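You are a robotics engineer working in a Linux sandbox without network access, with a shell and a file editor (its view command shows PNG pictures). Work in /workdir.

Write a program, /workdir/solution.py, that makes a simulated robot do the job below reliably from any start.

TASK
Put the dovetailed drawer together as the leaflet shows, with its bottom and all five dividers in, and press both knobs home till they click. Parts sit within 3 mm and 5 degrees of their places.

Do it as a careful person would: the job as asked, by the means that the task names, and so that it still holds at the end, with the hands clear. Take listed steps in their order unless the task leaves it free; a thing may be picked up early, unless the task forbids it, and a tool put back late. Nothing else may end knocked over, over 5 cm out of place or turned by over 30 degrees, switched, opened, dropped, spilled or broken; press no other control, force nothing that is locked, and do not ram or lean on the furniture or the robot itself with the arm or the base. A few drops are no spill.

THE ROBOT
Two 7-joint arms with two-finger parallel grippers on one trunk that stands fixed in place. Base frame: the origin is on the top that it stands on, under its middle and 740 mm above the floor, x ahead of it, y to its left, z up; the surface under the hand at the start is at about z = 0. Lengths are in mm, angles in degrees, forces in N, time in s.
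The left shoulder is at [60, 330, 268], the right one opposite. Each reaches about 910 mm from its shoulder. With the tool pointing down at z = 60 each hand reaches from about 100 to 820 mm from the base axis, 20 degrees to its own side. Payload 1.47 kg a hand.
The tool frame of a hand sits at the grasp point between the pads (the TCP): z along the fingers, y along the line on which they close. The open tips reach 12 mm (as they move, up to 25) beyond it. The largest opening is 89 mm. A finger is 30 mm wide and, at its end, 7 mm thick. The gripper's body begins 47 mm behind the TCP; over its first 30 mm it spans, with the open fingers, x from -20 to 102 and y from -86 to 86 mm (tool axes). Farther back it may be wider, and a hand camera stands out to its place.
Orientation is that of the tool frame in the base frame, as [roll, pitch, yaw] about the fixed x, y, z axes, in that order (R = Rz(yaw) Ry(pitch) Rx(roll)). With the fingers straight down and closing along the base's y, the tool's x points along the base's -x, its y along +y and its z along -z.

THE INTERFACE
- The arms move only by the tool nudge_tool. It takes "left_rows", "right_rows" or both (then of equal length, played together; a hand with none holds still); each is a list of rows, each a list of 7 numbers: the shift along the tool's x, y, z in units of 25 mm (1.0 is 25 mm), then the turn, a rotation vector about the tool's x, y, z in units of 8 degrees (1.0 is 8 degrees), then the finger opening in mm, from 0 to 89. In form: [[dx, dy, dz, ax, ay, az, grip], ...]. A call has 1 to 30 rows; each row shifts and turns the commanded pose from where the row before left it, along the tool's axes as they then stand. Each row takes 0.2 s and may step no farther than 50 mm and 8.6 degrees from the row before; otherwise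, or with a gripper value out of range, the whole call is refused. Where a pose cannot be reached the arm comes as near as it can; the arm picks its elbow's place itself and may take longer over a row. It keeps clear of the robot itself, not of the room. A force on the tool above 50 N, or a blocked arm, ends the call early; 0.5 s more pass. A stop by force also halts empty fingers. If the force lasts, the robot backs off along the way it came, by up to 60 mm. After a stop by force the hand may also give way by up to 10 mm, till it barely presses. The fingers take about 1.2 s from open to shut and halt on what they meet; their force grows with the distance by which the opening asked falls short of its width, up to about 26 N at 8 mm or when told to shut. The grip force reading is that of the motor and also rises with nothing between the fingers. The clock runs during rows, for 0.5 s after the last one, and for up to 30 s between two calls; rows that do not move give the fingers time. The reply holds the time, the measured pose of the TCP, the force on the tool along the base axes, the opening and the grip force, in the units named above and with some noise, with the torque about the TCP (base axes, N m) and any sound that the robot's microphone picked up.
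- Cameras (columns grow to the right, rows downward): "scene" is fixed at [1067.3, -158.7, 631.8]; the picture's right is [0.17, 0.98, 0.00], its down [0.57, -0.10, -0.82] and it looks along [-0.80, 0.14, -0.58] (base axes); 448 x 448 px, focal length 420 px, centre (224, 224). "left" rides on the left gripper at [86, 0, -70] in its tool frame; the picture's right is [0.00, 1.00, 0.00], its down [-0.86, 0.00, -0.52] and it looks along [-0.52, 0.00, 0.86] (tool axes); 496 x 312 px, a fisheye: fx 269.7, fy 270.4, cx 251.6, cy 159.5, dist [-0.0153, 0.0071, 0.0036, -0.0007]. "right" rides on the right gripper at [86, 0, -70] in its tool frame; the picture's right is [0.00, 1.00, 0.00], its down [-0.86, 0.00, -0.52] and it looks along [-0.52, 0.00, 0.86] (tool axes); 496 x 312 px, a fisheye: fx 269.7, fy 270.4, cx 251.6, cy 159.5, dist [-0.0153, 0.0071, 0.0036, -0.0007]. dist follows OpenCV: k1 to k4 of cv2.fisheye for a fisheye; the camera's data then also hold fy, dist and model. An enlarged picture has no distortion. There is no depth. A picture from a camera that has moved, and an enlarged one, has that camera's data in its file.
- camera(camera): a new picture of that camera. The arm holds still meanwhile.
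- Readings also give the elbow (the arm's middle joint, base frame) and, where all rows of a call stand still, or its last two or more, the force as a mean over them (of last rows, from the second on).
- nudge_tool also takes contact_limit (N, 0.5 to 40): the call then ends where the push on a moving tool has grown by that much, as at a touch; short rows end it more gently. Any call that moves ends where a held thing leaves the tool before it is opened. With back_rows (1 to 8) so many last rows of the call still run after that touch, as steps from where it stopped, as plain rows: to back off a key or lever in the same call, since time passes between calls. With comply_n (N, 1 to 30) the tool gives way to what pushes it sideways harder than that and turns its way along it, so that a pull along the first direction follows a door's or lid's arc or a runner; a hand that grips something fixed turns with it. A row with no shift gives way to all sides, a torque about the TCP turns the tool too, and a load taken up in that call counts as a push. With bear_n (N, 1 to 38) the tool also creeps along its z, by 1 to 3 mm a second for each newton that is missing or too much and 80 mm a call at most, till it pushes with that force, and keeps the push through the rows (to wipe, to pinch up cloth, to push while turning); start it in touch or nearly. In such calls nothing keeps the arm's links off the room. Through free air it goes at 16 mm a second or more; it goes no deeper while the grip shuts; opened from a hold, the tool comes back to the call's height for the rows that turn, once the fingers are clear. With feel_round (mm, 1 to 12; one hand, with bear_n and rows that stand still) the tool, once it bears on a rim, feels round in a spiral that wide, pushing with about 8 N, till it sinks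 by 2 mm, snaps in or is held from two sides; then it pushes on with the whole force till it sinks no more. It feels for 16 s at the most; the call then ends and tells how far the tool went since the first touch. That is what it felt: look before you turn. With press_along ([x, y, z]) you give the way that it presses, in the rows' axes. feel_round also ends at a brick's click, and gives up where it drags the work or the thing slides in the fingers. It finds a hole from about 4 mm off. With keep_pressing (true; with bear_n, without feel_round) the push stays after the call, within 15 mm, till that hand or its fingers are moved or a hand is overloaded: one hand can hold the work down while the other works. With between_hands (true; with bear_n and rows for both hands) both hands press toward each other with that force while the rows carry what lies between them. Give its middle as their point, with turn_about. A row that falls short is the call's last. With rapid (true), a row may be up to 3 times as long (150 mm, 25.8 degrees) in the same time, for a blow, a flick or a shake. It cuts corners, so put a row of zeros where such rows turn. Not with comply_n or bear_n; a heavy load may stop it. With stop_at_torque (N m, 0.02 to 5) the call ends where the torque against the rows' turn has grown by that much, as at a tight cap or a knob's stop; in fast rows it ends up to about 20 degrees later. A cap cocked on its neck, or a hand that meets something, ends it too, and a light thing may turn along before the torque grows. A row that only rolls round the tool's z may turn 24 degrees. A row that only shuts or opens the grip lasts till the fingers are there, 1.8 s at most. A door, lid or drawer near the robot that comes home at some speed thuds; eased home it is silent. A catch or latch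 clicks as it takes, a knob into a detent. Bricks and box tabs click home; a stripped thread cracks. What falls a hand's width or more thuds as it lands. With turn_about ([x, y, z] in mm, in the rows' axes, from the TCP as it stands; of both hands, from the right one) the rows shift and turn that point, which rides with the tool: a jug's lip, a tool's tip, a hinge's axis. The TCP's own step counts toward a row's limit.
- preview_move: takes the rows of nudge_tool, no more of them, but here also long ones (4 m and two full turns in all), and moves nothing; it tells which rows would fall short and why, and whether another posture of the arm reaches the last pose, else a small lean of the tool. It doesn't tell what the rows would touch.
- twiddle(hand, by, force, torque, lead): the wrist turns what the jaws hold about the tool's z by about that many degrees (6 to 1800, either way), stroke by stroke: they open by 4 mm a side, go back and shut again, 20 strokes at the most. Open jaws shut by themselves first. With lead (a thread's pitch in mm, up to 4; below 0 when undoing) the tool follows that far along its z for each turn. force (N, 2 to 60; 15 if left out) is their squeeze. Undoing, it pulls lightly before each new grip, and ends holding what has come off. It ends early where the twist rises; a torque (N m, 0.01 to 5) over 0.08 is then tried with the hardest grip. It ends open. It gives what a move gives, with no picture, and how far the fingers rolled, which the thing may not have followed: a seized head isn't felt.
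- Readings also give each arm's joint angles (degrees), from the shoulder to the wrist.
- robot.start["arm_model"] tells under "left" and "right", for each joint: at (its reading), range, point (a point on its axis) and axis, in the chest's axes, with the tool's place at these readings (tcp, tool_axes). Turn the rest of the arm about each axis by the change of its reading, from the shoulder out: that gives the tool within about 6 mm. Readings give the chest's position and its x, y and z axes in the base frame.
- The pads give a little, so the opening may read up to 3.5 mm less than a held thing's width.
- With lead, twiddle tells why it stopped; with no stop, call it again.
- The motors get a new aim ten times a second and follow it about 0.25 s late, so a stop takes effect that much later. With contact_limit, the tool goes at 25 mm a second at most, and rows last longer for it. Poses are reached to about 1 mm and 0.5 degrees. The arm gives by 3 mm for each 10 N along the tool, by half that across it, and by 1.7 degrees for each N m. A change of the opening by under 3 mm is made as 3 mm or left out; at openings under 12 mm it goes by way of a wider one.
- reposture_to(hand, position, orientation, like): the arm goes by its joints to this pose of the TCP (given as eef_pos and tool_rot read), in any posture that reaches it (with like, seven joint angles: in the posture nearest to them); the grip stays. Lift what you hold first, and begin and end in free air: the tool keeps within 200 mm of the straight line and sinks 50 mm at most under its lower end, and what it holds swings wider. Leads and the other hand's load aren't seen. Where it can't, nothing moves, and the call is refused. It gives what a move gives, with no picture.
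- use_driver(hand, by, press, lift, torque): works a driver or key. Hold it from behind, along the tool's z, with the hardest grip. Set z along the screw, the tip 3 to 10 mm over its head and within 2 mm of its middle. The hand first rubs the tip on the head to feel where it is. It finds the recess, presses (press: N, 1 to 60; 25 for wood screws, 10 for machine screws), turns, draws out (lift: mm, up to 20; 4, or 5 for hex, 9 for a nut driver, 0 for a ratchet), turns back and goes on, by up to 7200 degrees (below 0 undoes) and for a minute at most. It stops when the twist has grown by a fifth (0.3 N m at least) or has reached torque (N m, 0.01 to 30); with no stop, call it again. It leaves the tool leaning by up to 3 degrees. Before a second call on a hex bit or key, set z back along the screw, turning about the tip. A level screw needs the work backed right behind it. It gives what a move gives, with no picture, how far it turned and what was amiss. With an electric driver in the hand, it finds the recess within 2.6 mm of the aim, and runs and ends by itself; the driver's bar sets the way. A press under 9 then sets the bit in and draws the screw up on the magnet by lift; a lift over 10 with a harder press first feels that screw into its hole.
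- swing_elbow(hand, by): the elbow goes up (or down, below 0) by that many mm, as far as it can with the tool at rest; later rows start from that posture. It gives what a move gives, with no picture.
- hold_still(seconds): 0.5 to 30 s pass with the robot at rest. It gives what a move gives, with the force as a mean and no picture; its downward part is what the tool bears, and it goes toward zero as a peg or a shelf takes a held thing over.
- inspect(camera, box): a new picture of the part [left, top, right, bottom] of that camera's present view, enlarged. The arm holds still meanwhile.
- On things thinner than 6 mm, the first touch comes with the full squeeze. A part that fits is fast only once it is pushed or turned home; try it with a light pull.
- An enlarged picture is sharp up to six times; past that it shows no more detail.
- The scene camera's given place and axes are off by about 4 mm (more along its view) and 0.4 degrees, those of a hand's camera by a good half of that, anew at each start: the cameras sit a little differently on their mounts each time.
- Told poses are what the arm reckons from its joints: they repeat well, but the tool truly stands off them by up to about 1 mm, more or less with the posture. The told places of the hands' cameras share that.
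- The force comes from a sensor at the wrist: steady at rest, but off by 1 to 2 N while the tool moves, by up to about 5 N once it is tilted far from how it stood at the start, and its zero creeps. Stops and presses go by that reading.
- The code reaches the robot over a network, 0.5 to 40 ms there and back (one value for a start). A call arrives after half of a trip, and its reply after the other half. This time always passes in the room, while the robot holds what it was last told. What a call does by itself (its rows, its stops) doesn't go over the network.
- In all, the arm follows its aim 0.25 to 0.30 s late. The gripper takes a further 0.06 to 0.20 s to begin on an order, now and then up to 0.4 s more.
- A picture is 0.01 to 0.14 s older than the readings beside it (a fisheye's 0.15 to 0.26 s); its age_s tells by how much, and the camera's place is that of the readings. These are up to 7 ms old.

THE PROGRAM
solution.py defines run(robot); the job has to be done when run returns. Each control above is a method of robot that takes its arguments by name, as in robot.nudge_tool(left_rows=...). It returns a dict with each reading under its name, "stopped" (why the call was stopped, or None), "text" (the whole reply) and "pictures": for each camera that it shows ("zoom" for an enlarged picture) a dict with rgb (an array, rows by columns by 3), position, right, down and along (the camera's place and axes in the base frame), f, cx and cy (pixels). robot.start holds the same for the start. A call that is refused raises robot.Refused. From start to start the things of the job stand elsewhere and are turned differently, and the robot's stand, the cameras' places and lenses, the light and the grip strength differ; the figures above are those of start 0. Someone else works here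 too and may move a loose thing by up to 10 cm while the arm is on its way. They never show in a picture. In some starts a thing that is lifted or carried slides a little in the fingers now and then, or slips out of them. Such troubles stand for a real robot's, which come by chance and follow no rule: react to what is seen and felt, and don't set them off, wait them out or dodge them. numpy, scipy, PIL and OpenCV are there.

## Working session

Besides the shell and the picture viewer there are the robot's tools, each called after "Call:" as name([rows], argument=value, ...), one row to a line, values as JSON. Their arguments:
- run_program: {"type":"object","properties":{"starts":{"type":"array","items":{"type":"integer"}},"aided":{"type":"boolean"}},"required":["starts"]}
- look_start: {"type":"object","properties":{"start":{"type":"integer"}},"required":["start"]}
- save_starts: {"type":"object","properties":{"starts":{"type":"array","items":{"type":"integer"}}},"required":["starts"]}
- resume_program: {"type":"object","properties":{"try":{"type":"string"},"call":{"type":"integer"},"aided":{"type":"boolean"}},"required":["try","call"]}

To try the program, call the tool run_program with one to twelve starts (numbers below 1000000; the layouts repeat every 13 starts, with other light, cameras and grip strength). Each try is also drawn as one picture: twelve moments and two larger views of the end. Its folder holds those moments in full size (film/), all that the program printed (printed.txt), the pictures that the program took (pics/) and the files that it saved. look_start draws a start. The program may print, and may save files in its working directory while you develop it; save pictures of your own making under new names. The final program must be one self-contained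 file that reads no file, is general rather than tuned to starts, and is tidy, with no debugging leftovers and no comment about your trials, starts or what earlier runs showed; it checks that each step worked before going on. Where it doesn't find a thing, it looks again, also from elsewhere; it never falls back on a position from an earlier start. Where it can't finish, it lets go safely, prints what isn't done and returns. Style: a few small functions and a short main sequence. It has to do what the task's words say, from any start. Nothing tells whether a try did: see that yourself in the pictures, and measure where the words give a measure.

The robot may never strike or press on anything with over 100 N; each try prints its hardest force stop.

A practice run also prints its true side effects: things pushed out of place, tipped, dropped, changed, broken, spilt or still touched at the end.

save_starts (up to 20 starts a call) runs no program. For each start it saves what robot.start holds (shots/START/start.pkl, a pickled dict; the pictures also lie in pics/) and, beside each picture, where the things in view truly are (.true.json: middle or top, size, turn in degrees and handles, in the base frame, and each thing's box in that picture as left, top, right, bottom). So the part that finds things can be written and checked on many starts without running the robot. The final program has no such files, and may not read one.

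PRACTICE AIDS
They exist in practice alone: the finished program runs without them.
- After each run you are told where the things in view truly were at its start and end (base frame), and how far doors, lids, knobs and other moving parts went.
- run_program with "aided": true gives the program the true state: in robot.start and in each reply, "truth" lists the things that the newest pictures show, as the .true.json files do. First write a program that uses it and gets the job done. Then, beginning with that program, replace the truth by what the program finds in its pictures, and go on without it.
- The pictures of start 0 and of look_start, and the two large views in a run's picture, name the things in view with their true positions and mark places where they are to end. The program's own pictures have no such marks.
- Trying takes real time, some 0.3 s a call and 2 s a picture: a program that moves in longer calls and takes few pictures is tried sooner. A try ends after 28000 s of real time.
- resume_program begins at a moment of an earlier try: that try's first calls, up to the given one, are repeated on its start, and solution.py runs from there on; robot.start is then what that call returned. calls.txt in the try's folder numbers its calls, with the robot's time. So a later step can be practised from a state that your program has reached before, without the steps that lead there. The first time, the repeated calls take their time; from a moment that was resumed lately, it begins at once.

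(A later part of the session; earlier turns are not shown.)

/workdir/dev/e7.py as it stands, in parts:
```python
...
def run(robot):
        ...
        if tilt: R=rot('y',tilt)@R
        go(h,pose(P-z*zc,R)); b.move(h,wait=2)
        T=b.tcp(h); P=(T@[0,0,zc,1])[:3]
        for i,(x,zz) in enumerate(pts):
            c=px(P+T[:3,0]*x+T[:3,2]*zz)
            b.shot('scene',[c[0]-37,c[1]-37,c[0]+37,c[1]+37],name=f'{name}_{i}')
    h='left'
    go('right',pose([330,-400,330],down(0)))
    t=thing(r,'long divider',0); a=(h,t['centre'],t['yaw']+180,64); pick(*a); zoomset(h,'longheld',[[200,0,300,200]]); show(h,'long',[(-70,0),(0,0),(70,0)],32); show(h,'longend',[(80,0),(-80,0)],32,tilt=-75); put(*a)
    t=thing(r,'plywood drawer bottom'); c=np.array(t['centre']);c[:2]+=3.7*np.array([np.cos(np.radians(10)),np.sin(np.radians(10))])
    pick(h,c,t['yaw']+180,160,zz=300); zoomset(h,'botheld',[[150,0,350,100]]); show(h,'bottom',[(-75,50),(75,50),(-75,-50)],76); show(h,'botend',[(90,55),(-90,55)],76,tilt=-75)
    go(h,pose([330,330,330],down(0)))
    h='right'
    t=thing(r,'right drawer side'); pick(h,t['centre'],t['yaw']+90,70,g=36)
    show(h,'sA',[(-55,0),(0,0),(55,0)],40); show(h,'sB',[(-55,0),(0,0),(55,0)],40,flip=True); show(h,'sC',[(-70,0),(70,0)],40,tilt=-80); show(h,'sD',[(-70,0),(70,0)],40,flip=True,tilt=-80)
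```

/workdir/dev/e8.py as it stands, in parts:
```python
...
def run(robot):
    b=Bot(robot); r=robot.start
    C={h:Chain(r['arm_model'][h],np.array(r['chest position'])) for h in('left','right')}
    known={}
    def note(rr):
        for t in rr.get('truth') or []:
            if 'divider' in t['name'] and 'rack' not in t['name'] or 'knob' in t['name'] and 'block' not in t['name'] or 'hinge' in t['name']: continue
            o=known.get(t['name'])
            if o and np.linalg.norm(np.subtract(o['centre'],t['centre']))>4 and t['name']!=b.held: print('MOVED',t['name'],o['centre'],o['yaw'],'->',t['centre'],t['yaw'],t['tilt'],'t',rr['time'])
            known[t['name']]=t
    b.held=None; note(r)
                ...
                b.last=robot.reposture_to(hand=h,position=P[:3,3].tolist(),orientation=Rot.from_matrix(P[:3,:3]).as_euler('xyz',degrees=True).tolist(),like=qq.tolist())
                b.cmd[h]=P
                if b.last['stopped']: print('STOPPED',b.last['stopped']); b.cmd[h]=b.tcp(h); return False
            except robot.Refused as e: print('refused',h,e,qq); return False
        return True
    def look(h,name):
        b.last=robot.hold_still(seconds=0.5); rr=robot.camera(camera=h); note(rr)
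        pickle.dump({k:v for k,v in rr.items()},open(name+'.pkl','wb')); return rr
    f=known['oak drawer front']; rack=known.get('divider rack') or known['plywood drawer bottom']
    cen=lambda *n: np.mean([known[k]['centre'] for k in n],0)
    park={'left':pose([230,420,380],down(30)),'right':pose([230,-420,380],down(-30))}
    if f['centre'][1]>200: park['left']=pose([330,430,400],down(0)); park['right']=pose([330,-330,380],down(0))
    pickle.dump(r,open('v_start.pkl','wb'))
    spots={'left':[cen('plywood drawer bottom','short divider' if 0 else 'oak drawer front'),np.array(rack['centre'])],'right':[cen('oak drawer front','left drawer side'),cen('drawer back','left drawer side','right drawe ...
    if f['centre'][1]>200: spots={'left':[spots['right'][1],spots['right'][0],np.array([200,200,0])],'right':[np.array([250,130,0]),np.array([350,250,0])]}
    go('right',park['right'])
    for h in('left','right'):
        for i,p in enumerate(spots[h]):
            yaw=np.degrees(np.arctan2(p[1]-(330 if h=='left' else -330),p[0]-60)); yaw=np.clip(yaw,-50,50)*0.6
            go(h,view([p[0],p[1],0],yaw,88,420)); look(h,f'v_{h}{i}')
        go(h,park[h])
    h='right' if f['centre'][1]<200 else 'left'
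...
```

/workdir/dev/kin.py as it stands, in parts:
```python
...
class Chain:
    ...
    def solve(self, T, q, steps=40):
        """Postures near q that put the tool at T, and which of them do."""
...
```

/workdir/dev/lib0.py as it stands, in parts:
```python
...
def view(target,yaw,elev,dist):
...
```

View /workdir/pics/m.png

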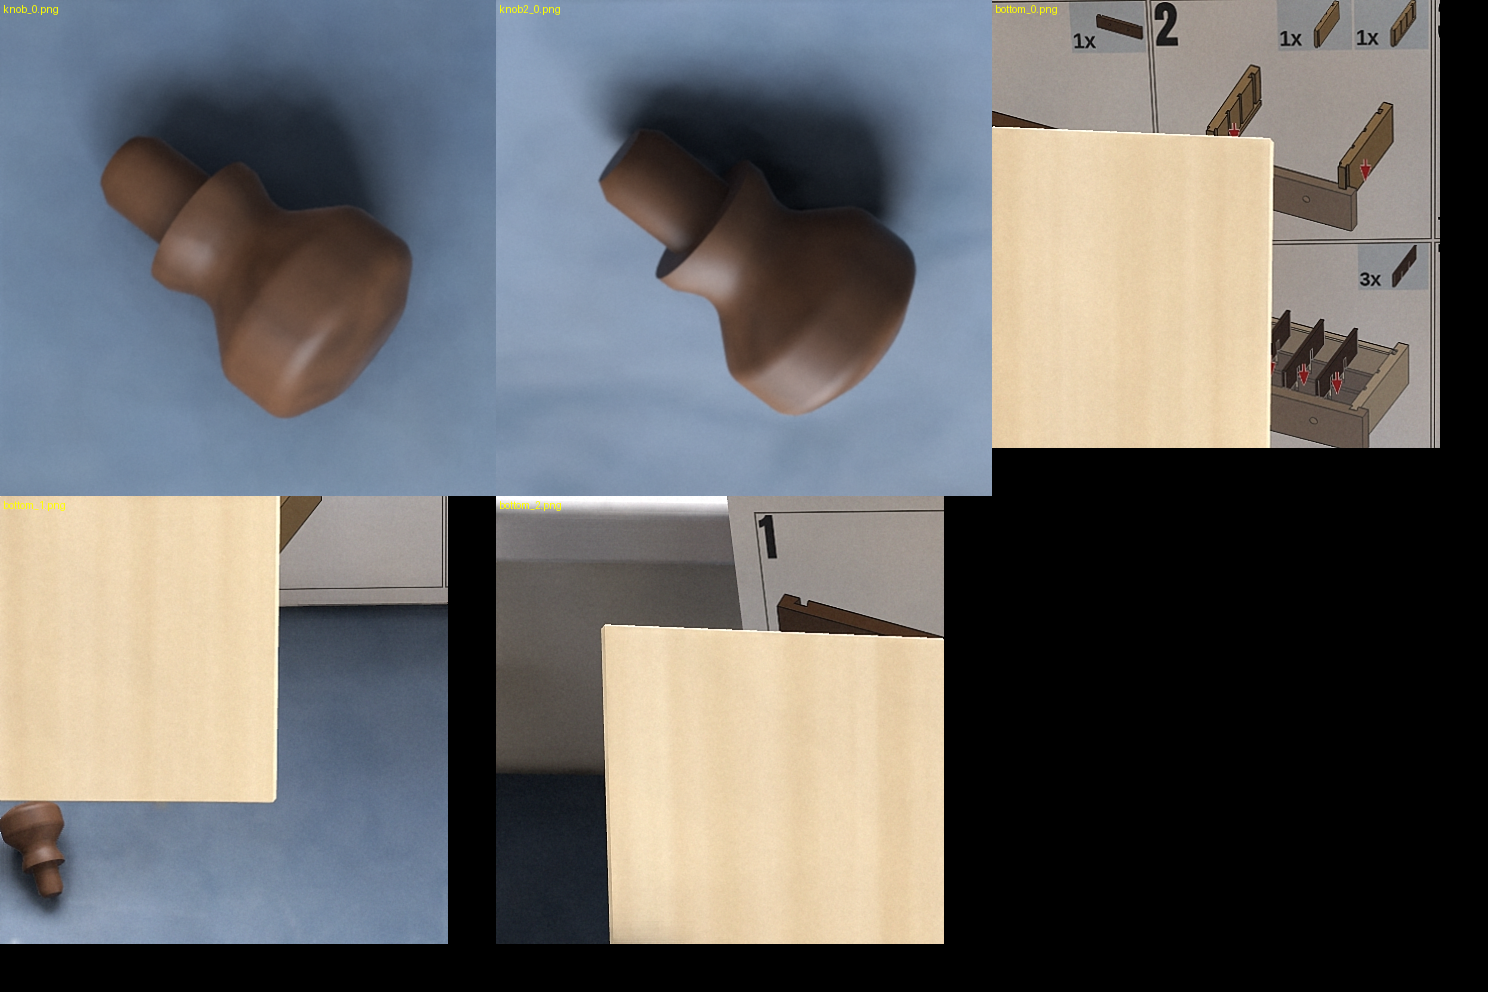

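```bash
cd /workdir && mkdir -p src && cat > src/a_geom.py <<'E'
import cv2
import numpy as np
from scipy import ndimage
from scipy.spatial.transform import Rotation

inv = np.linalg.inv
norm = np.linalg.norm


class Trouble(Exception):
    """A step did not work."""


# ---------------------------------------------------------------- poses (4 x 4, mm and degrees)

def pose(x=0.0, y=0.0, z=0.0, rx=0.0, ry=0.0, rz=0.0):
    T = np.eye(4)
    T[:3, :3] = Rotation.from_euler("xyz", [rx, ry, rz], degrees=True).as_matrix()
    T[:3, 3] = x, y, z
    return T


def apply(T, points):
    return np.asarray(points, float) @ T[:3, :3].T + T[:3, 3]


def turn_of(R):
    return Rotation.from_matrix(R).as_rotvec()


def yaw_of(T):
    return np.degrees(np.arctan2(T[1, 0], T[0, 0]))


def gap(A, B):
    """Distance and angle between two poses."""
    return norm(A[:3, 3] - B[:3, 3]), np.degrees(norm(turn_of(A[:3, :3].T @ B[:3, :3])))


def blend(A, B, s):
    T = np.eye(4)
    T[:3, :3] = A[:3, :3] @ Rotation.from_rotvec(s * turn_of(A[:3, :3].T @ B[:3, :3])).as_matrix()
    T[:3, 3] = A[:3, 3] + s * (B[:3, 3] - A[:3, 3])
    return T


DOWN = pose(ry=180)  # the tool pointing down, its camera looking along x


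E
cat > src/b_parts.py <<'E'
# ---------------------------------------------------------------- the parts
# A board has x along it, y through it and z up, from the middle of its lower edge.

class Body:
    """A rigid thing: edges to see it by, boxes that it fills, and its pose on a parent body."""

    def __init__(self, name, size=None, edges=(), boxes=(), local=None, parent=None):
        self.name, self.size, self.parent = name, size, parent
        self.local = np.eye(4) if local is None else local
        self.boxes = np.reshape(boxes, (-1, 2, 3)).astype(float)
        self.points, self.tangents = np.zeros((0, 3)), np.zeros((0, 3))
        for a, b in np.array(edges, float):
            n = int(max(2, norm(b - a) / (4 if norm(b - a) > 20 else 2)))
            self.points = np.vstack([self.points, a + (np.arange(n)[:, None] + 1) / (n + 1) * (b - a)])
            self.tangents = np.vstack([self.tangents, np.tile((b - a) / norm(b - a), (n, 1))])

    def world(self, fixed=()):
        T = fixed[self] if self in fixed else self.local
        return T if self.parent is None else self.parent.world(fixed) @ T

    def attach(self, parent):
        """Ride on another body from now on, without moving."""
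        self.local = self.world() if parent is None else inv(parent.world()) @ self.world()
        self.parent = parent

    def rides(self, other):
        return self is other or self.parent is not None and self.parent.rides(other)

    def outline(self, eye):
        return self.points, self.tangents


class Knob(Body):
    """A turned knob: x along its axis toward the peg, from the middle of the head's band."""

    PROFILE = np.array([(-8.5, 0), (-8, 6), (-6, 10), (-3, 12.5), (3, 12.5), (10, 6), (12, 6), (15, 8), (17, 8),
                        (17, 5), (27, 5), (28.5, 4), (28.5, 0)], float)

    def __init__(self, local):
        super().__init__("knob", (37, 25, 25), local=local, boxes=[((-6, -8, -8), (5, 8, 8))])

    def outline(self, eye):
        """The silhouette as it appears from the eye."""
        a, b = self.PROFILE[:-1], self.PROFILE[1:]
        along, radius = np.vstack([a + s * (b - a) for s in (0.2, 0.5, 0.8)]).T
        dx, dr = np.tile(b - a, (3, 1)).T
        lean = (radius * dx + dr * (eye[0] - along)) / (np.hypot(*eye[1:]) * dx + 1e-9)
        seen = abs(lean) < 0.9
        angle = np.arctan2(eye[2], eye[1]) + np.outer([1, -1], np.arccos(lean[seen]))
        ring = lambda x, r: np.stack(np.broadcast_arrays(x[seen], r[seen] * np.cos(angle), r[seen] * np.sin(angle)), -1)
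        return ring(along, radius).reshape(-1, 3), ring(dx, dr).reshape(-1, 3) / np.tile(np.hypot(dx, dr)[seen], 2)[:, None]


def loop(points):
    return list(zip(points, points[1:] + points[:1]))


def prism(outline, low, high):
    """The edges of an outline in (x, y) that is drawn up from low to high."""
    return (loop([(x, y, low) for x, y in outline]) + loop([(x, y, high) for x, y in outline])
            + [((x, y, low), (x, y, high)) for x, y in outline])


def notch(middle, face, mouth, root, depth):
    """A cut into a face, going toward +x."""
    floor = face - np.sign(face) * depth
    return [(middle - mouth / 2, face), (middle - root / 2, floor), (middle + root / 2, floor), (middle + mouth / 2, face)]


def make_front():
    sockets = notch(-SIDE_X, 9, 8.2, 12.1, 8.2) + notch(SIDE_X, 9, 8.2, 12.1, 8.2)
    holes = [edge for x in (-HOLE_X, HOLE_X) for edge in
             loop([(x + 5.2 * np.cos(a), -9, HOLE_Z + 5.2 * np.sin(a)) for a in np.arange(8) * np.pi / 4])]
    return Body("front", (232, 18, 62), prism([(-116, 9)] + sockets + [(116, 9), (116, -9), (-116, -9)], 0, 62) + holes,
                [((-116, -9, 0), (116, 9, 62))])


def make_side(name, inner):
    """The tail points to -x; inner is the sign of y on the face with the slots and the groove."""
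    y, root = 7 * inner, inner
    cuts = sum((notch(s - SIDE_Y, y, 5.7, 5.7, 3.3) for s in LONG_Y), []) + notch(BACK_Y - SIDE_Y, y, 6, 8.5, 6)
    outline = [(-68, y)] + cuts + [(76, y), (76, -y), (-68, -y), (-68, -3.8), (-76, -5.75), (-76, 5.75), (-68, 3.8)][:3]
    outline += [(-68, -3.8 * inner), (-76, -5.75 * inner), (-76, 5.75 * inner), (-68, 3.8 * inner)]
    groove = [(76, y, 7.1), (76, root, 7.1), (76, root, 12.8), (76, y, 12.8), (-68, y, 12.8), (-68, y, 7.1)]
    return Body(name, (152, 14, 62), prism(outline, 0, 62) + loop(groove), [((-68, -7, 0), (76, 7, 62))])


def make_back():
    end = [(91, 6), (91, 2.8), (96.5, 4), (96.5, -4), (91, -2.8), (91, -6)]
    return Body("back", (193, 12, 50), prism(end + [(-x, -y) for x, y in end], 0, 50), [((-91, -6, 0), (91, 6, 50))])


def make_sheet(name, length, height, slots=(), slot_z=0):
    """A 5 mm board, with 20 mm slots that open at slot_z."""
    x = length / 2
    edges = prism([(-x, 2.5), (x, 2.5), (x, -2.5), (-x, -2.5)], 0, height)
    for wall in [s + d for s in slots for d in (-2.85, 2.85)]:
        edges += loop([(wall, -2.5, slot_z), (wall, 2.5, slot_z), (wall, 2.5, 20), (wall, -2.5, 20)])[:2]
        edges += [((wall, -2.5, slot_z), (wall, -2.5, 20))]
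    return Body(name, (length, 5, height), edges, [((-x, -2.5, 0), (x, 2.5, height))])


# The drawer has x along its front, y to the rear and z up, from the foot of the front's inner face.
SIDE_X, SIDE_Y, BACK_Y, HOLE_X, HOLE_Z = 98, 68, 124, 42, 31
LONG_Y, SHORT_X = (39.3, 78.7), (-45.5, 0, 45.5)


E
cat > src/c_vision.py <<'E'
# ---------------------------------------------------------------- seeing

def camera_pose(picture):
    T = pose(*picture["position"])
    T[:3, :3] = Rotation.from_matrix(np.transpose([picture[k] for k in ("right", "down", "along")])).as_matrix()
    return T


class View:
    """A picture, with the camera that took it and the poses that the hands had."""

    def __init__(self, picture, camera, hands):
        self.picture, self.camera, self.hands = picture, camera, hands
        r, g, b = np.log(cv2.GaussianBlur(picture["rgb"].astype(np.float32), (0, 0), 0.7) + 25).transpose(2, 0, 1)
        self.tones = np.dstack([(r + 2 * g + b) / 4, 1.3 * (r - b)])

    def frame(self, body=None):
        """From the body's axes, or the base's, to the camera's."""
        T = inv(self.camera.world(self.hands))
        return T if body is None else T @ body.world(self.hands)

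    def project(self, points, body=None):
        p, (x, y, z) = self.picture, apply(self.frame(body), points).T
        if p.get("model") == "fisheye":
            radius = np.hypot(x, y) + 1e-9
            angle = np.arctan2(radius, z)
            scale = angle * np.polyval([*p["dist"][::-1], 1], np.minimum(angle, 1.3) ** 2) / radius
        else:
            scale = 1 / np.maximum(z, 1e-3)
        return np.stack([p["f"] * x * scale + p["cx"] - 0.5, p.get("fy", p["f"]) * y * scale + p["cy"] - 0.5], -1)

    def inside(self, pixels, margin=2):
        return ((pixels > margin) & (pixels < np.array(self.tones.shape[1::-1]) - 1 - margin)).all(-1)

    def hidden(self, points, bodies):
        """Which points (base frame) lie behind a box of these bodies."""
        eye, behind = self.camera.world(self.hands)[:3, 3], np.zeros(len(points), bool)
        for body in bodies:
            T = inv(body.world(self.hands))
            start = apply(T, eye)
            ray = apply(T, points) - start + 1e-9
            for low, high in body.boxes:
                t = (np.array([low + 0.3, high - 0.3])[:, None] - start) / ray
                behind |= np.maximum(t.min(0).max(1), 0) < np.minimum(t.max(0).min(1), 1)
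        return behind


def sample(image, pixels, border=cv2.BORDER_REPLICATE):
    return cv2.remap(image, pixels.astype(np.float32), None, cv2.INTER_LINEAR, borderMode=border)


class Trace:
    """The visible edge points of one body in one view, and the contrast found across each of them."""

    OFFSETS = np.linspace(-1, 1, 61)

    def __init__(self, view, body, bodies, reach):
        self.view, self.body = view, body
        eye = inv(view.frame(body))[:3, 3]
        points, tangents = body.outline(eye)
        pixels = view.project(points, body)
        along = view.project(points + tangents, body) - pixels
        per_mm = view.picture["f"] / norm(points - eye, axis=1)
        keep = view.inside(pixels, 4) & (norm(along, axis=1) > 0.15 * per_mm)
        keep[keep] = ~view.hidden(apply(body.world(view.hands), points[keep]), bodies)
        self.points, self.pixels, self.per_mm = points[keep], pixels[keep], per_mm[keep]
        self.along = along[keep] / norm(along[keep], axis=1)[:, None]
        self.across = self.along[:, ::-1] * (1, -1)
        self.span = np.maximum(reach * self.per_mm, 2.5)

    def contrast(self):
        line = self.pixels[:, None] + (self.span[:, None] * self.OFFSETS)[..., None] * self.across[:, None]
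        step = (np.maximum(self.span / 30, 0.7)[:, None] * self.across)[:, None]
        change = sum(sample(self.view.tones, line + side + step) - sample(self.view.tones, line + side - step)
                     for side in (self.along[:, None], -self.along[:, None]))
        return norm(change, axis=2) * self.view.inside(line)

    def shift(self):
        """How far the points now lie from where they were traced, in spans."""
        return ((self.view.project(self.points, self.body) - self.pixels) * self.across).sum(1) / self.span


def vote(contrast, slopes, start):
    """The step of the unknowns that lays the most points on edges, by a random search."""
    rng, rows = np.random.default_rng(0), np.arange(len(contrast))
    worth = np.pad(contrast / (contrast + 0.25), ((0, 0), (1, 1))).astype(np.float32)
    best = np.zeros(len(start))
    for spread in (1.5, 1, 1, 0.3):
        shape = (700, len(start))
        steps = best + rng.normal(size=shape) * spread * 0.1 ** rng.integers(0, 3, shape)
        steps[0] = best
        cells = np.clip(np.rint(steps @ slopes.T * 30).astype(int) + 31, 0, 62)
        best = steps[np.argmax(worth[rows, cells].mean(1) - 0.004 * ((steps + start) ** 2).sum(1))]
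    return best


def settle(contrast, slopes, start, span, per_mm):
    """The step of the unknowns that best lays the points on the nearest strong edges."""
    peak = np.argmax(contrast[:, 1:-1] * (contrast[:, 1:-1] >= np.maximum(contrast[:, 2:], contrast[:, :-2]))
                     * np.exp(-Trace.OFFSETS[1:-1] ** 2 * 1.5), 1) + 1
    strength, found = contrast[np.arange(len(peak)), peak], Trace.OFFSETS[peak] * span
    slopes, step = slopes * span[:, None], np.zeros(len(start))
    noise = np.hypot(0.5, 0.15 * per_mm)
    for width in (4, 2, 1.5, 1.5):
        weight = strength ** 2 / (strength ** 2 + 0.02) / (1 + ((found - slopes @ step) / noise / width) ** 2) ** 2
        pull = slopes.T * weight / noise ** 2 / 4
        step = np.linalg.solve(pull @ slopes + np.eye(len(start)), pull @ found - start)
    return step, (strength > 0.1) & (abs(found - slopes @ step) < 2 * noise)


def fit(views, bodies, free, search=0, shown=None):
    """Shift the free bodies till the edges of the shown ones lie on the pictures' edges.

    free gives for each body how unsure its six coordinates are; search is how far (mm) to look first.
    Returns for each shown body the share of its visible edges that was found.
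    """
    shown = shown or [b for b in bodies if any(b.rides(f) for f in free) and b.size]
    origin = {b: b.local for b in free}
    unsure = np.array(list(free.values()), float)

    def place(x):
        moves = unsure.copy()
        moves[unsure > 0] *= x
        for body, move in zip(free, moves):
            body.local = origin[body] @ pose(*move)

    x = np.zeros((unsure > 0).sum())
    for reach in ([search, search, search / 3] if search else []) + [2, 1.2, 0.8]:
        traces = [t for t in (Trace(v, b, bodies, reach) for v in views for b in shown) if len(t.points)]
        if not traces:
            return {b: 0 for b in shown}
        contrast, slopes = np.vstack([t.contrast() for t in traces]), []
        for nudge in 0.05 * np.eye(len(x)):
            place(x + nudge)
            slopes.append(np.hstack([t.shift() for t in traces]) / 0.05)
        if reach > 2:
            x = x + vote(contrast, np.transpose(slopes), x)
        else:
            step, found = settle(contrast, np.transpose(slopes), x, np.hstack([t.span for t in traces]),
                                 np.hstack([t.per_mm for t in traces]))
            x = x + step
        place(x)
    owner = np.hstack([[shown.index(t.body)] * len(t.points) for t in traces])
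    return {b: found[owner == i].sum() / max((owner == i).sum(), 20) for i, b in enumerate(shown)}


E
cat > dev/dbg.py <<'E'
"""development helpers (not part of the final program)"""
import pickle, sys, glob
from PIL import Image
np.set_printoptions(precision=2, suppress=True, linewidth=170)
def overlay(view, bodies, shown=None, k=2):
    im=cv2.resize(view.picture['rgb'],None,fx=k,fy=k,interpolation=cv2.INTER_CUBIC).copy()
    for b in shown or bodies:
        if not b.size: continue
        t=Trace(view,b,bodies,1)
        for p,a in zip(t.pixels,t.along):
            q=(p+0.5)*k-0.5
            cv2.line(im,tuple(np.rint((q-a*1.2)*16).astype(int)),tuple(np.rint((q+a*1.2)*16).astype(int)),(0,255,0),1,cv2.LINE_AA,4)
    return im
def tile(ims,nc,name='pics/m.png'):
    h=max(i.shape[0] for i in ims); w=max(i.shape[1] for i in ims)
    W=np.zeros((h*((len(ims)+nc-1)//nc),w*nc,3),np.uint8)
    for k,i in enumerate(ims): W[h*(k//nc):h*(k//nc)+i.shape[0],w*(k%nc):w*(k%nc)+i.shape[1]]=i
    Image.fromarray(W).save(name)
def six(T): return np.r_[T[:3,3],Rotation.from_matrix(T[:3,:3]).as_euler('xyz',degrees=True)]
def true_pose(t):
    c=t['centre']; n=t['name']; yaw=t['yaw']+(90 if 'side' in n else 0)
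    return pose(c[0],c[1],t['foot_top_z'][0],rz=yaw)
E
cat > dev/load.py <<'E'
import glob
for _f in sorted(glob.glob('/workdir/src/[a-z]_*.py'))+['/workdir/dev/dbg.py']:
    exec(compile(open(_f).read(),_f,'exec'))
E
cat > dev/v1.py <<'E'
exec(open('/workdir/dev/load.py').read())
MOUNT=pose(85.7,0,-70.4); MOUNT[:3,:3]=Rotation.from_matrix(np.transpose([(0,1,0),(-.8557,0,-.5175),(-.5175,0,.8557)])).as_matrix()
hands={h:Body(h) for h in('left','right')}; cams={h:Body('cam',local=MOUNT,parent=hands[h]) for h in hands}
def load(f):
    d=pickle.load(open(f'/workdir/runs/{f}.pkl','rb')); C=camera_pose(d['pic'])
    h=min(hands,key=lambda h:norm(apply(d['tcp'][h],MOUNT[:3,3])-C[:3,3]))
    assert norm(apply(d['tcp'][h],MOUNT[:3,3])-C[:3,3])<5,f
    v=View(d['pic'],cams[h],{hands[h]:C@inv(MOUNT)}); v.truth=d['truth']; v.h=h; return v
def tr(v,n): return true_pose([t for t in v.truth if t['name']==n][0])
if __name__=='__main__':
    vs=[load('003_start9/'+n) for n in 'ftop ftop_0 ftop_1 fnear fnear_0 fnear_1'.split()]
    f=make_front(); f.local=tr(vs[0],'oak drawer front'); print(six(f.local),[v.h for v in vs])
    import time; t=time.time()
    for grp in (vs[:3],vs[3:]):
        print(fit(grp[:1],[f],{f:(5,5,0,0,0,2)},search=10).values(),six(f.local),time.time()-t)
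    print(fit(vs,[f],{f:(2,2,0,0,0,1),cams['right']:(2,2,2,.3,.3,.3)},search=5).values(),six(f.local),six(inv(MOUNT)@cams['right'].local))
    tile([overlay(v,[f],k=1.3) for v in vs],3)
E
python3 dev/v1.py
```

```text
[179. -53.   0.   0.   0. -67.] ['right', 'right', 'right', 'right', 'right', 'right']
dict_values([np.float64(1.0)]) [177.45 -55.13   0.     0.     0.   -67.05] 0.04446744918823242
dict_values([np.float64(0.8439716312056738)]) [175.91 -55.09   0.     0.     0.   -66.93] 0.09905028343200684
dict_values([np.float64(0.9416267942583733)]) [180.38 -53.48   0.     0.     0.   -67.2 ] [ 0.3   0.8   0.46 -0.58 -0.12  0.13]
```

View /workdir/pics/m.png

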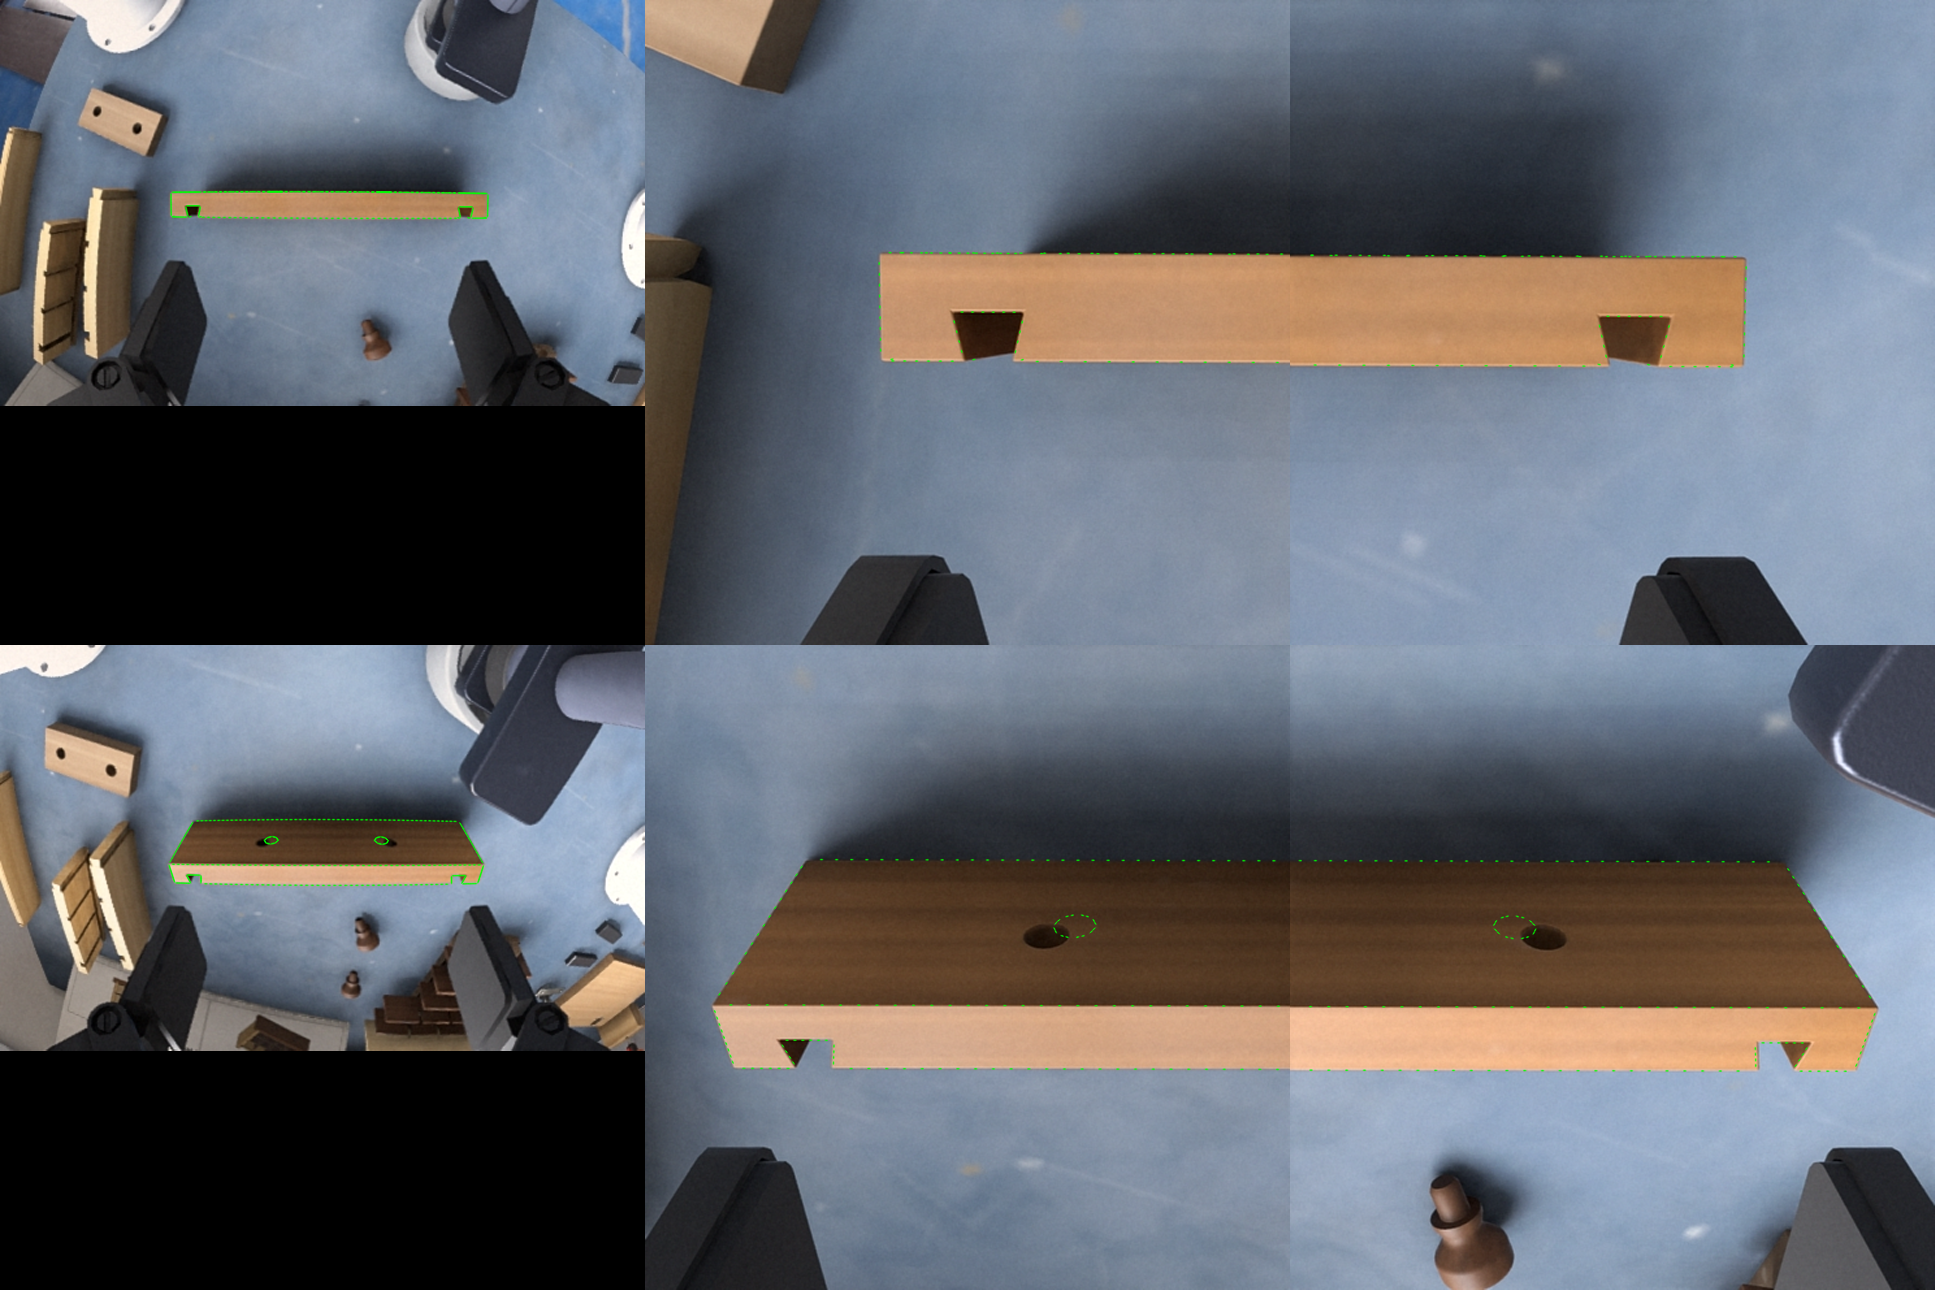

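```bash
cd /workdir && cat > dev/v2.py <<'E'
exec(open('/workdir/dev/v1.py').read().split("if __name__")[0])
def ortho(v,b,o,u,w,size,k=12):
    "rectified picture of a plane of body b: origin o, axes u (right), w (up)"
    a,c=np.meshgrid(np.arange(int(size[0]*k))/k,np.arange(int(size[1]*k))[::-1]/k)
    P=np.array(o)+a[...,None]*np.array(u)+c[...,None]*np.array(w)
    return sample(v.picture['rgb'],v.project(P.reshape(-1,3),b).reshape(*a.shape,2),cv2.BORDER_CONSTANT)
def edge(vs,b,p,q,d,search=0):
    "where the edge p-q lies when it may shift along d"
    e=Body('e',(1,1,1),[(p,q)],parent=b); s=[0]*6; s[d]=1.5
    r=fit([v for v in vs if v.picture.get('model')!='fisheye'],[e],{e:s},search=search); return round((p[d]+q[d])/2+e.local[d,3],2)
CS=(2,2,2,.3,.3,.3)
vs=[load('003_start9/'+n) for n in 'ftop ftop_0 ftop_1 fnear fnear_0 fnear_1'.split()]
f=make_front(); f.local=tr(vs[0],'oak drawer front')
fit(vs,[f],{f:(2,2,0,0,0,1),cams['right']:CS},search=5)
if __name__=='__main__':
    for s in(-1,1):
        h=Body('h',(1,1,1),loop([(5.2*np.cos(a),0,5.2*np.sin(a)) for a in np.arange(16)*np.pi/8]),parent=f,local=pose(s*48.5,-9,35))
        fit(vs[4:],[h],{h:(2,0,2,0,0,0)},search=4); print('hole',h.local[:3,3],[edge(vs[4:],h,(x,0,-.5),(x,0,.5),0) for x in(-5.2,5.2)])
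        print('end',edge(vs,f,(s*116,-8,62),(s*116,8,62),0),'floor',edge(vs[:3],f,(s*98-5,.8,62),(s*98+5,.8,62),1),
          'flanks',[edge(vs[:3],f,(s*98+k*4.1,9,62),(s*98+k*6.05,.8,62),0) for k in(-1,1)])
    print('faces',[edge(vs[:3],f,(-90,y,62),(90,y,62),1) for y in(-9,9)])
    ims=[]
    for d,names in(('003','lside lside_0 rside rside_0 top top_0'),('004','sideA sideA_0 sideA_1 sideA_2 sideB sideB_0 sideB_1 sideB_2'),('005','back_1_0_0 back_1_0_1 back_1_0_2 back_1_0_3 side_1_0_0 side_1_0_1')):
        for n in names.split():
            ims.append(cv2.putText(cv2.resize(pickle.load(open(f'runs/{d}_start9/{n}.pkl','rb'))['pic']['rgb'],None,fx=.6,fy=.6),n,(3,15),0,.5,(255,0,0)))
    tile(ims,5)
E
python3 dev/v2.py
```

```text
hole [-48.22  -9.    35.3 ] [np.float64(-5.13), np.float64(5.16)]
end -115.99 floor 0.89 flanks [np.float64(-102.94), np.float64(-93.11)]
hole [48.15 -9.   35.28] [np.float64(-5.23), np.float64(5.25)]
end 116.12 floor 0.85 flanks [np.float64(93.17), np.float64(102.95)]
faces [np.float64(-8.99), np.float64(9.14)]
```

View /workdir/pics/m.png

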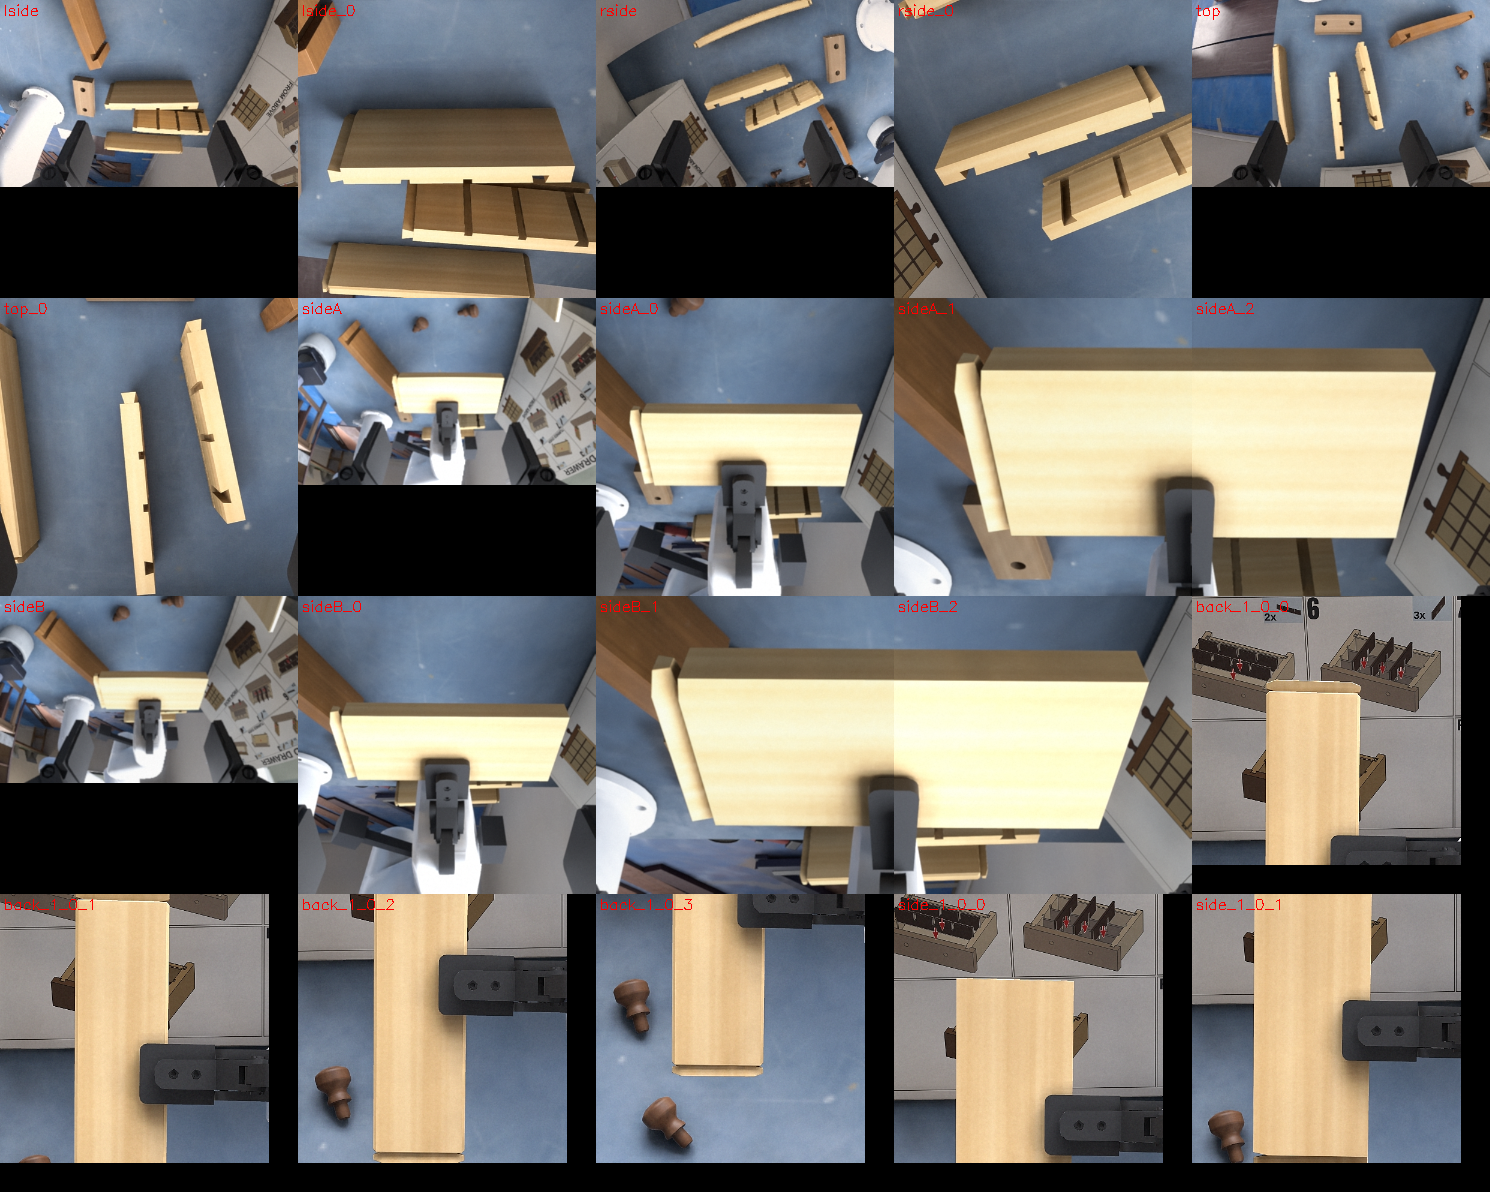

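```bash
cd /workdir && sed -i 's/= 98, 68, 124, 42, 31/= 98, 68, 124, 48, 35/' src/b_parts.py && python3 - <<'E'
import re
s=open('/workdir/src/b_parts.py').read()
s=s.replace("""    outline = [(-68, y)] + cuts + [(76, y), (76, -y), (-68, -y), (-68, -3.8), (-76, -5.75), (-76, 5.75), (-68, 3.8)][:3]
    outline += [(-68, -3.8 * inner), (-76, -5.75 * inner), (-76, 5.75 * inner), (-68, 3.8 * inner)]
""","""    tail = [(-68, -3.8 * inner), (-76, -5.75 * inner), (-76, 5.75 * inner), (-68, 3.8 * inner)]
    outline = [(-68, y)] + cuts + [(76, y), (76, -y), (-68, -y)] + tail
""")
open('/workdir/src/b_parts.py','w').write(s)
E
cat > dev/v3.py <<'E'
exec(open('/workdir/dev/v2.py').read().split("if __name__=='__main__':\n    for s")[0])
vs=[load('003_start9/'+n) for n in 'lside lside_0 rside rside_0 top top_0'.split()]
L=make_side('left',-1); R=make_side('right',1); B=make_back()
L.local=tr(vs[4],'left drawer side'); R.local=tr(vs[4],'right drawer side'); B.local=tr(vs[4],'drawer back')
FL=(2,2,0,0,0,1)
print([v.h for v in vs])
print(fit(vs,[L,R,B],{L:FL,R:FL,B:FL,cams['right']:(1,1,1,.2,.2,.2)},search=4).values(),six(L.local),six(R.local),six(B.local))
for S,inner,v in((L,-1,vs[1]),(R,1,vs[3]),(R,1,vs[5])):
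    fit([v],[L,R,B],{S:(1,1,.5,.2,.2,.3)})
    y=7*inner
    print(S.name,'ends',edge([v],S,(76,-6,62),(76,6,62),0),edge([v],S,(-76,-5,62),(-76,5,62),0),'slots',[float(edge([v],S,(s-68+k*2.85,y,62),(s-68+k*2.85,y-inner*3.3,62),0))+68 for s in LONG_Y for k in(-1,1)],
      'floor',[float(edge([v],S,(s-68-2,y-inner*3.3,62),(s-68+2,y-inner*3.3,62),1)) for s in LONG_Y],'sock',[float(edge([v],S,(56+k*3,y,62),(56+k*4.25,inner,62),0))+68 for k in(-1,1)],edge([v],S,(53,inner,62),(59,inner,62),1))
ims=[ortho(vs[5],R,(-80,-10,62),(1,0,0),(0,1,0),(160,20),10)]
vs=[load('008_start9/'+n) for n in 'rack rack_0 rack_1 rack2 rack2_0'.split()]; print([v.h for v in vs])
ds=[]
for t in vs[0].truth:
    if t['name']=='long divider': d=make_sheet('long',188,40,SHORT_X,40)
    elif t['name']=='short divider': d=make_sheet('short',117,40,(-19.7,19.7),0)
    elif 'bottom' in t['name']: d=make_sheet('bottom',193,143)
    else: continue
    d.local=true_pose(t); ds.append(d)
rk=tr(vs[0],'divider rack')
print(fit(vs,ds,{**{d:(2,2,0,3 if d.name=='bottom' else 1,0,1) for d in ds},cams[vs[0].h]:CS},search=5).values(), six(inv(MOUNT)@cams[vs[0].h].local))
for d in ds: print(d.name,six(inv(rk)@d.local))
ims2=[overlay(v,ds,k=1.3) for v in (vs[1],vs[2],vs[4])]
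vs=[load('008_start9/'+n) for n in 'knob knob_0 knob2 knob2_0'.split()]; print([v.h for v in vs],[t for t in vs[0].truth if 'walnut' in t['name']])
tile(ims2,3,'pics/m2.png'); tile(ims+[np.array(Image.open('pics/m2.png'))[:,:1600]],1)
E
python3 dev/v3.py
```

```text
['right', 'right', 'right', 'right', 'right', 'right']
dict_values([np.float64(0.8158765159867696), np.float64(0.912638322655795), np.float64(0.7418032786885246)]) [ 314.25 -213.68    0.      0.      0.     12.2 ] [ 367.78 -271.4     0.      0.      0.      4.75] [ 329.65 -378.44    0.      0.      0.      5.97]
left ends 76.09 -76.05 slots [36.5, 41.81, 75.85, 81.09] floor [-3.63, -3.78] sock [119.53999999999999, 128.26] -0.88
right ends 76.03 -75.99 slots [36.44, 41.97, 75.81, 81.44] floor [3.59, 3.61] sock [119.53, 128.23] 0.82
right ends 76.0 -75.96 slots [36.510000000000005, 41.96, 75.88, 81.34] floor [3.69, 3.85] sock [119.56, 128.19] 1.03
['left', 'left', 'left', 'left', 'left']
dict_values([np.float64(0.7468193384223919), np.float64(0.8697033898305084), np.float64(0.8580246913580247), np.float64(0.7432605905006419), np.float64(0.8012048192771084), np.float64(0.6972343522561864)]) [ 1.36 -1.09 -0.49 -0.1  -0.03 -0.22]
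bottom [ 0.35 90.   12.    2.63  0.    0.08]
long [ 0.44 17.72 12.   -0.18  0.    0.25]
long [ 0.21 53.93 12.    0.35  0.    0.29]
short [  0.79 -91.19  12.    -0.92   0.     0.2 ]
short [  0.6  -55.19  12.    -1.     0.     0.15]
short [  0.42 -17.85  12.     0.19   0.     0.32]
['left', 'left', 'left', 'left'] [{'name': 'walnut knob', 'centre': [275.0, 30.0, 10.0], 'size': [25.0, 25.0, 37.0], 'yaw': -97.0, 'tilt': 75, 'foot_top_z': [-9.0, 29.0]}, {'name': 'walnut knob', 'centre': [365.0, 60.0, 10.0], 'size': [25.0, 25.0, 37.0], 'yaw': -161.0, 'tilt': 75, 'foot_top_z': [-7.0, 27.0]}]
```

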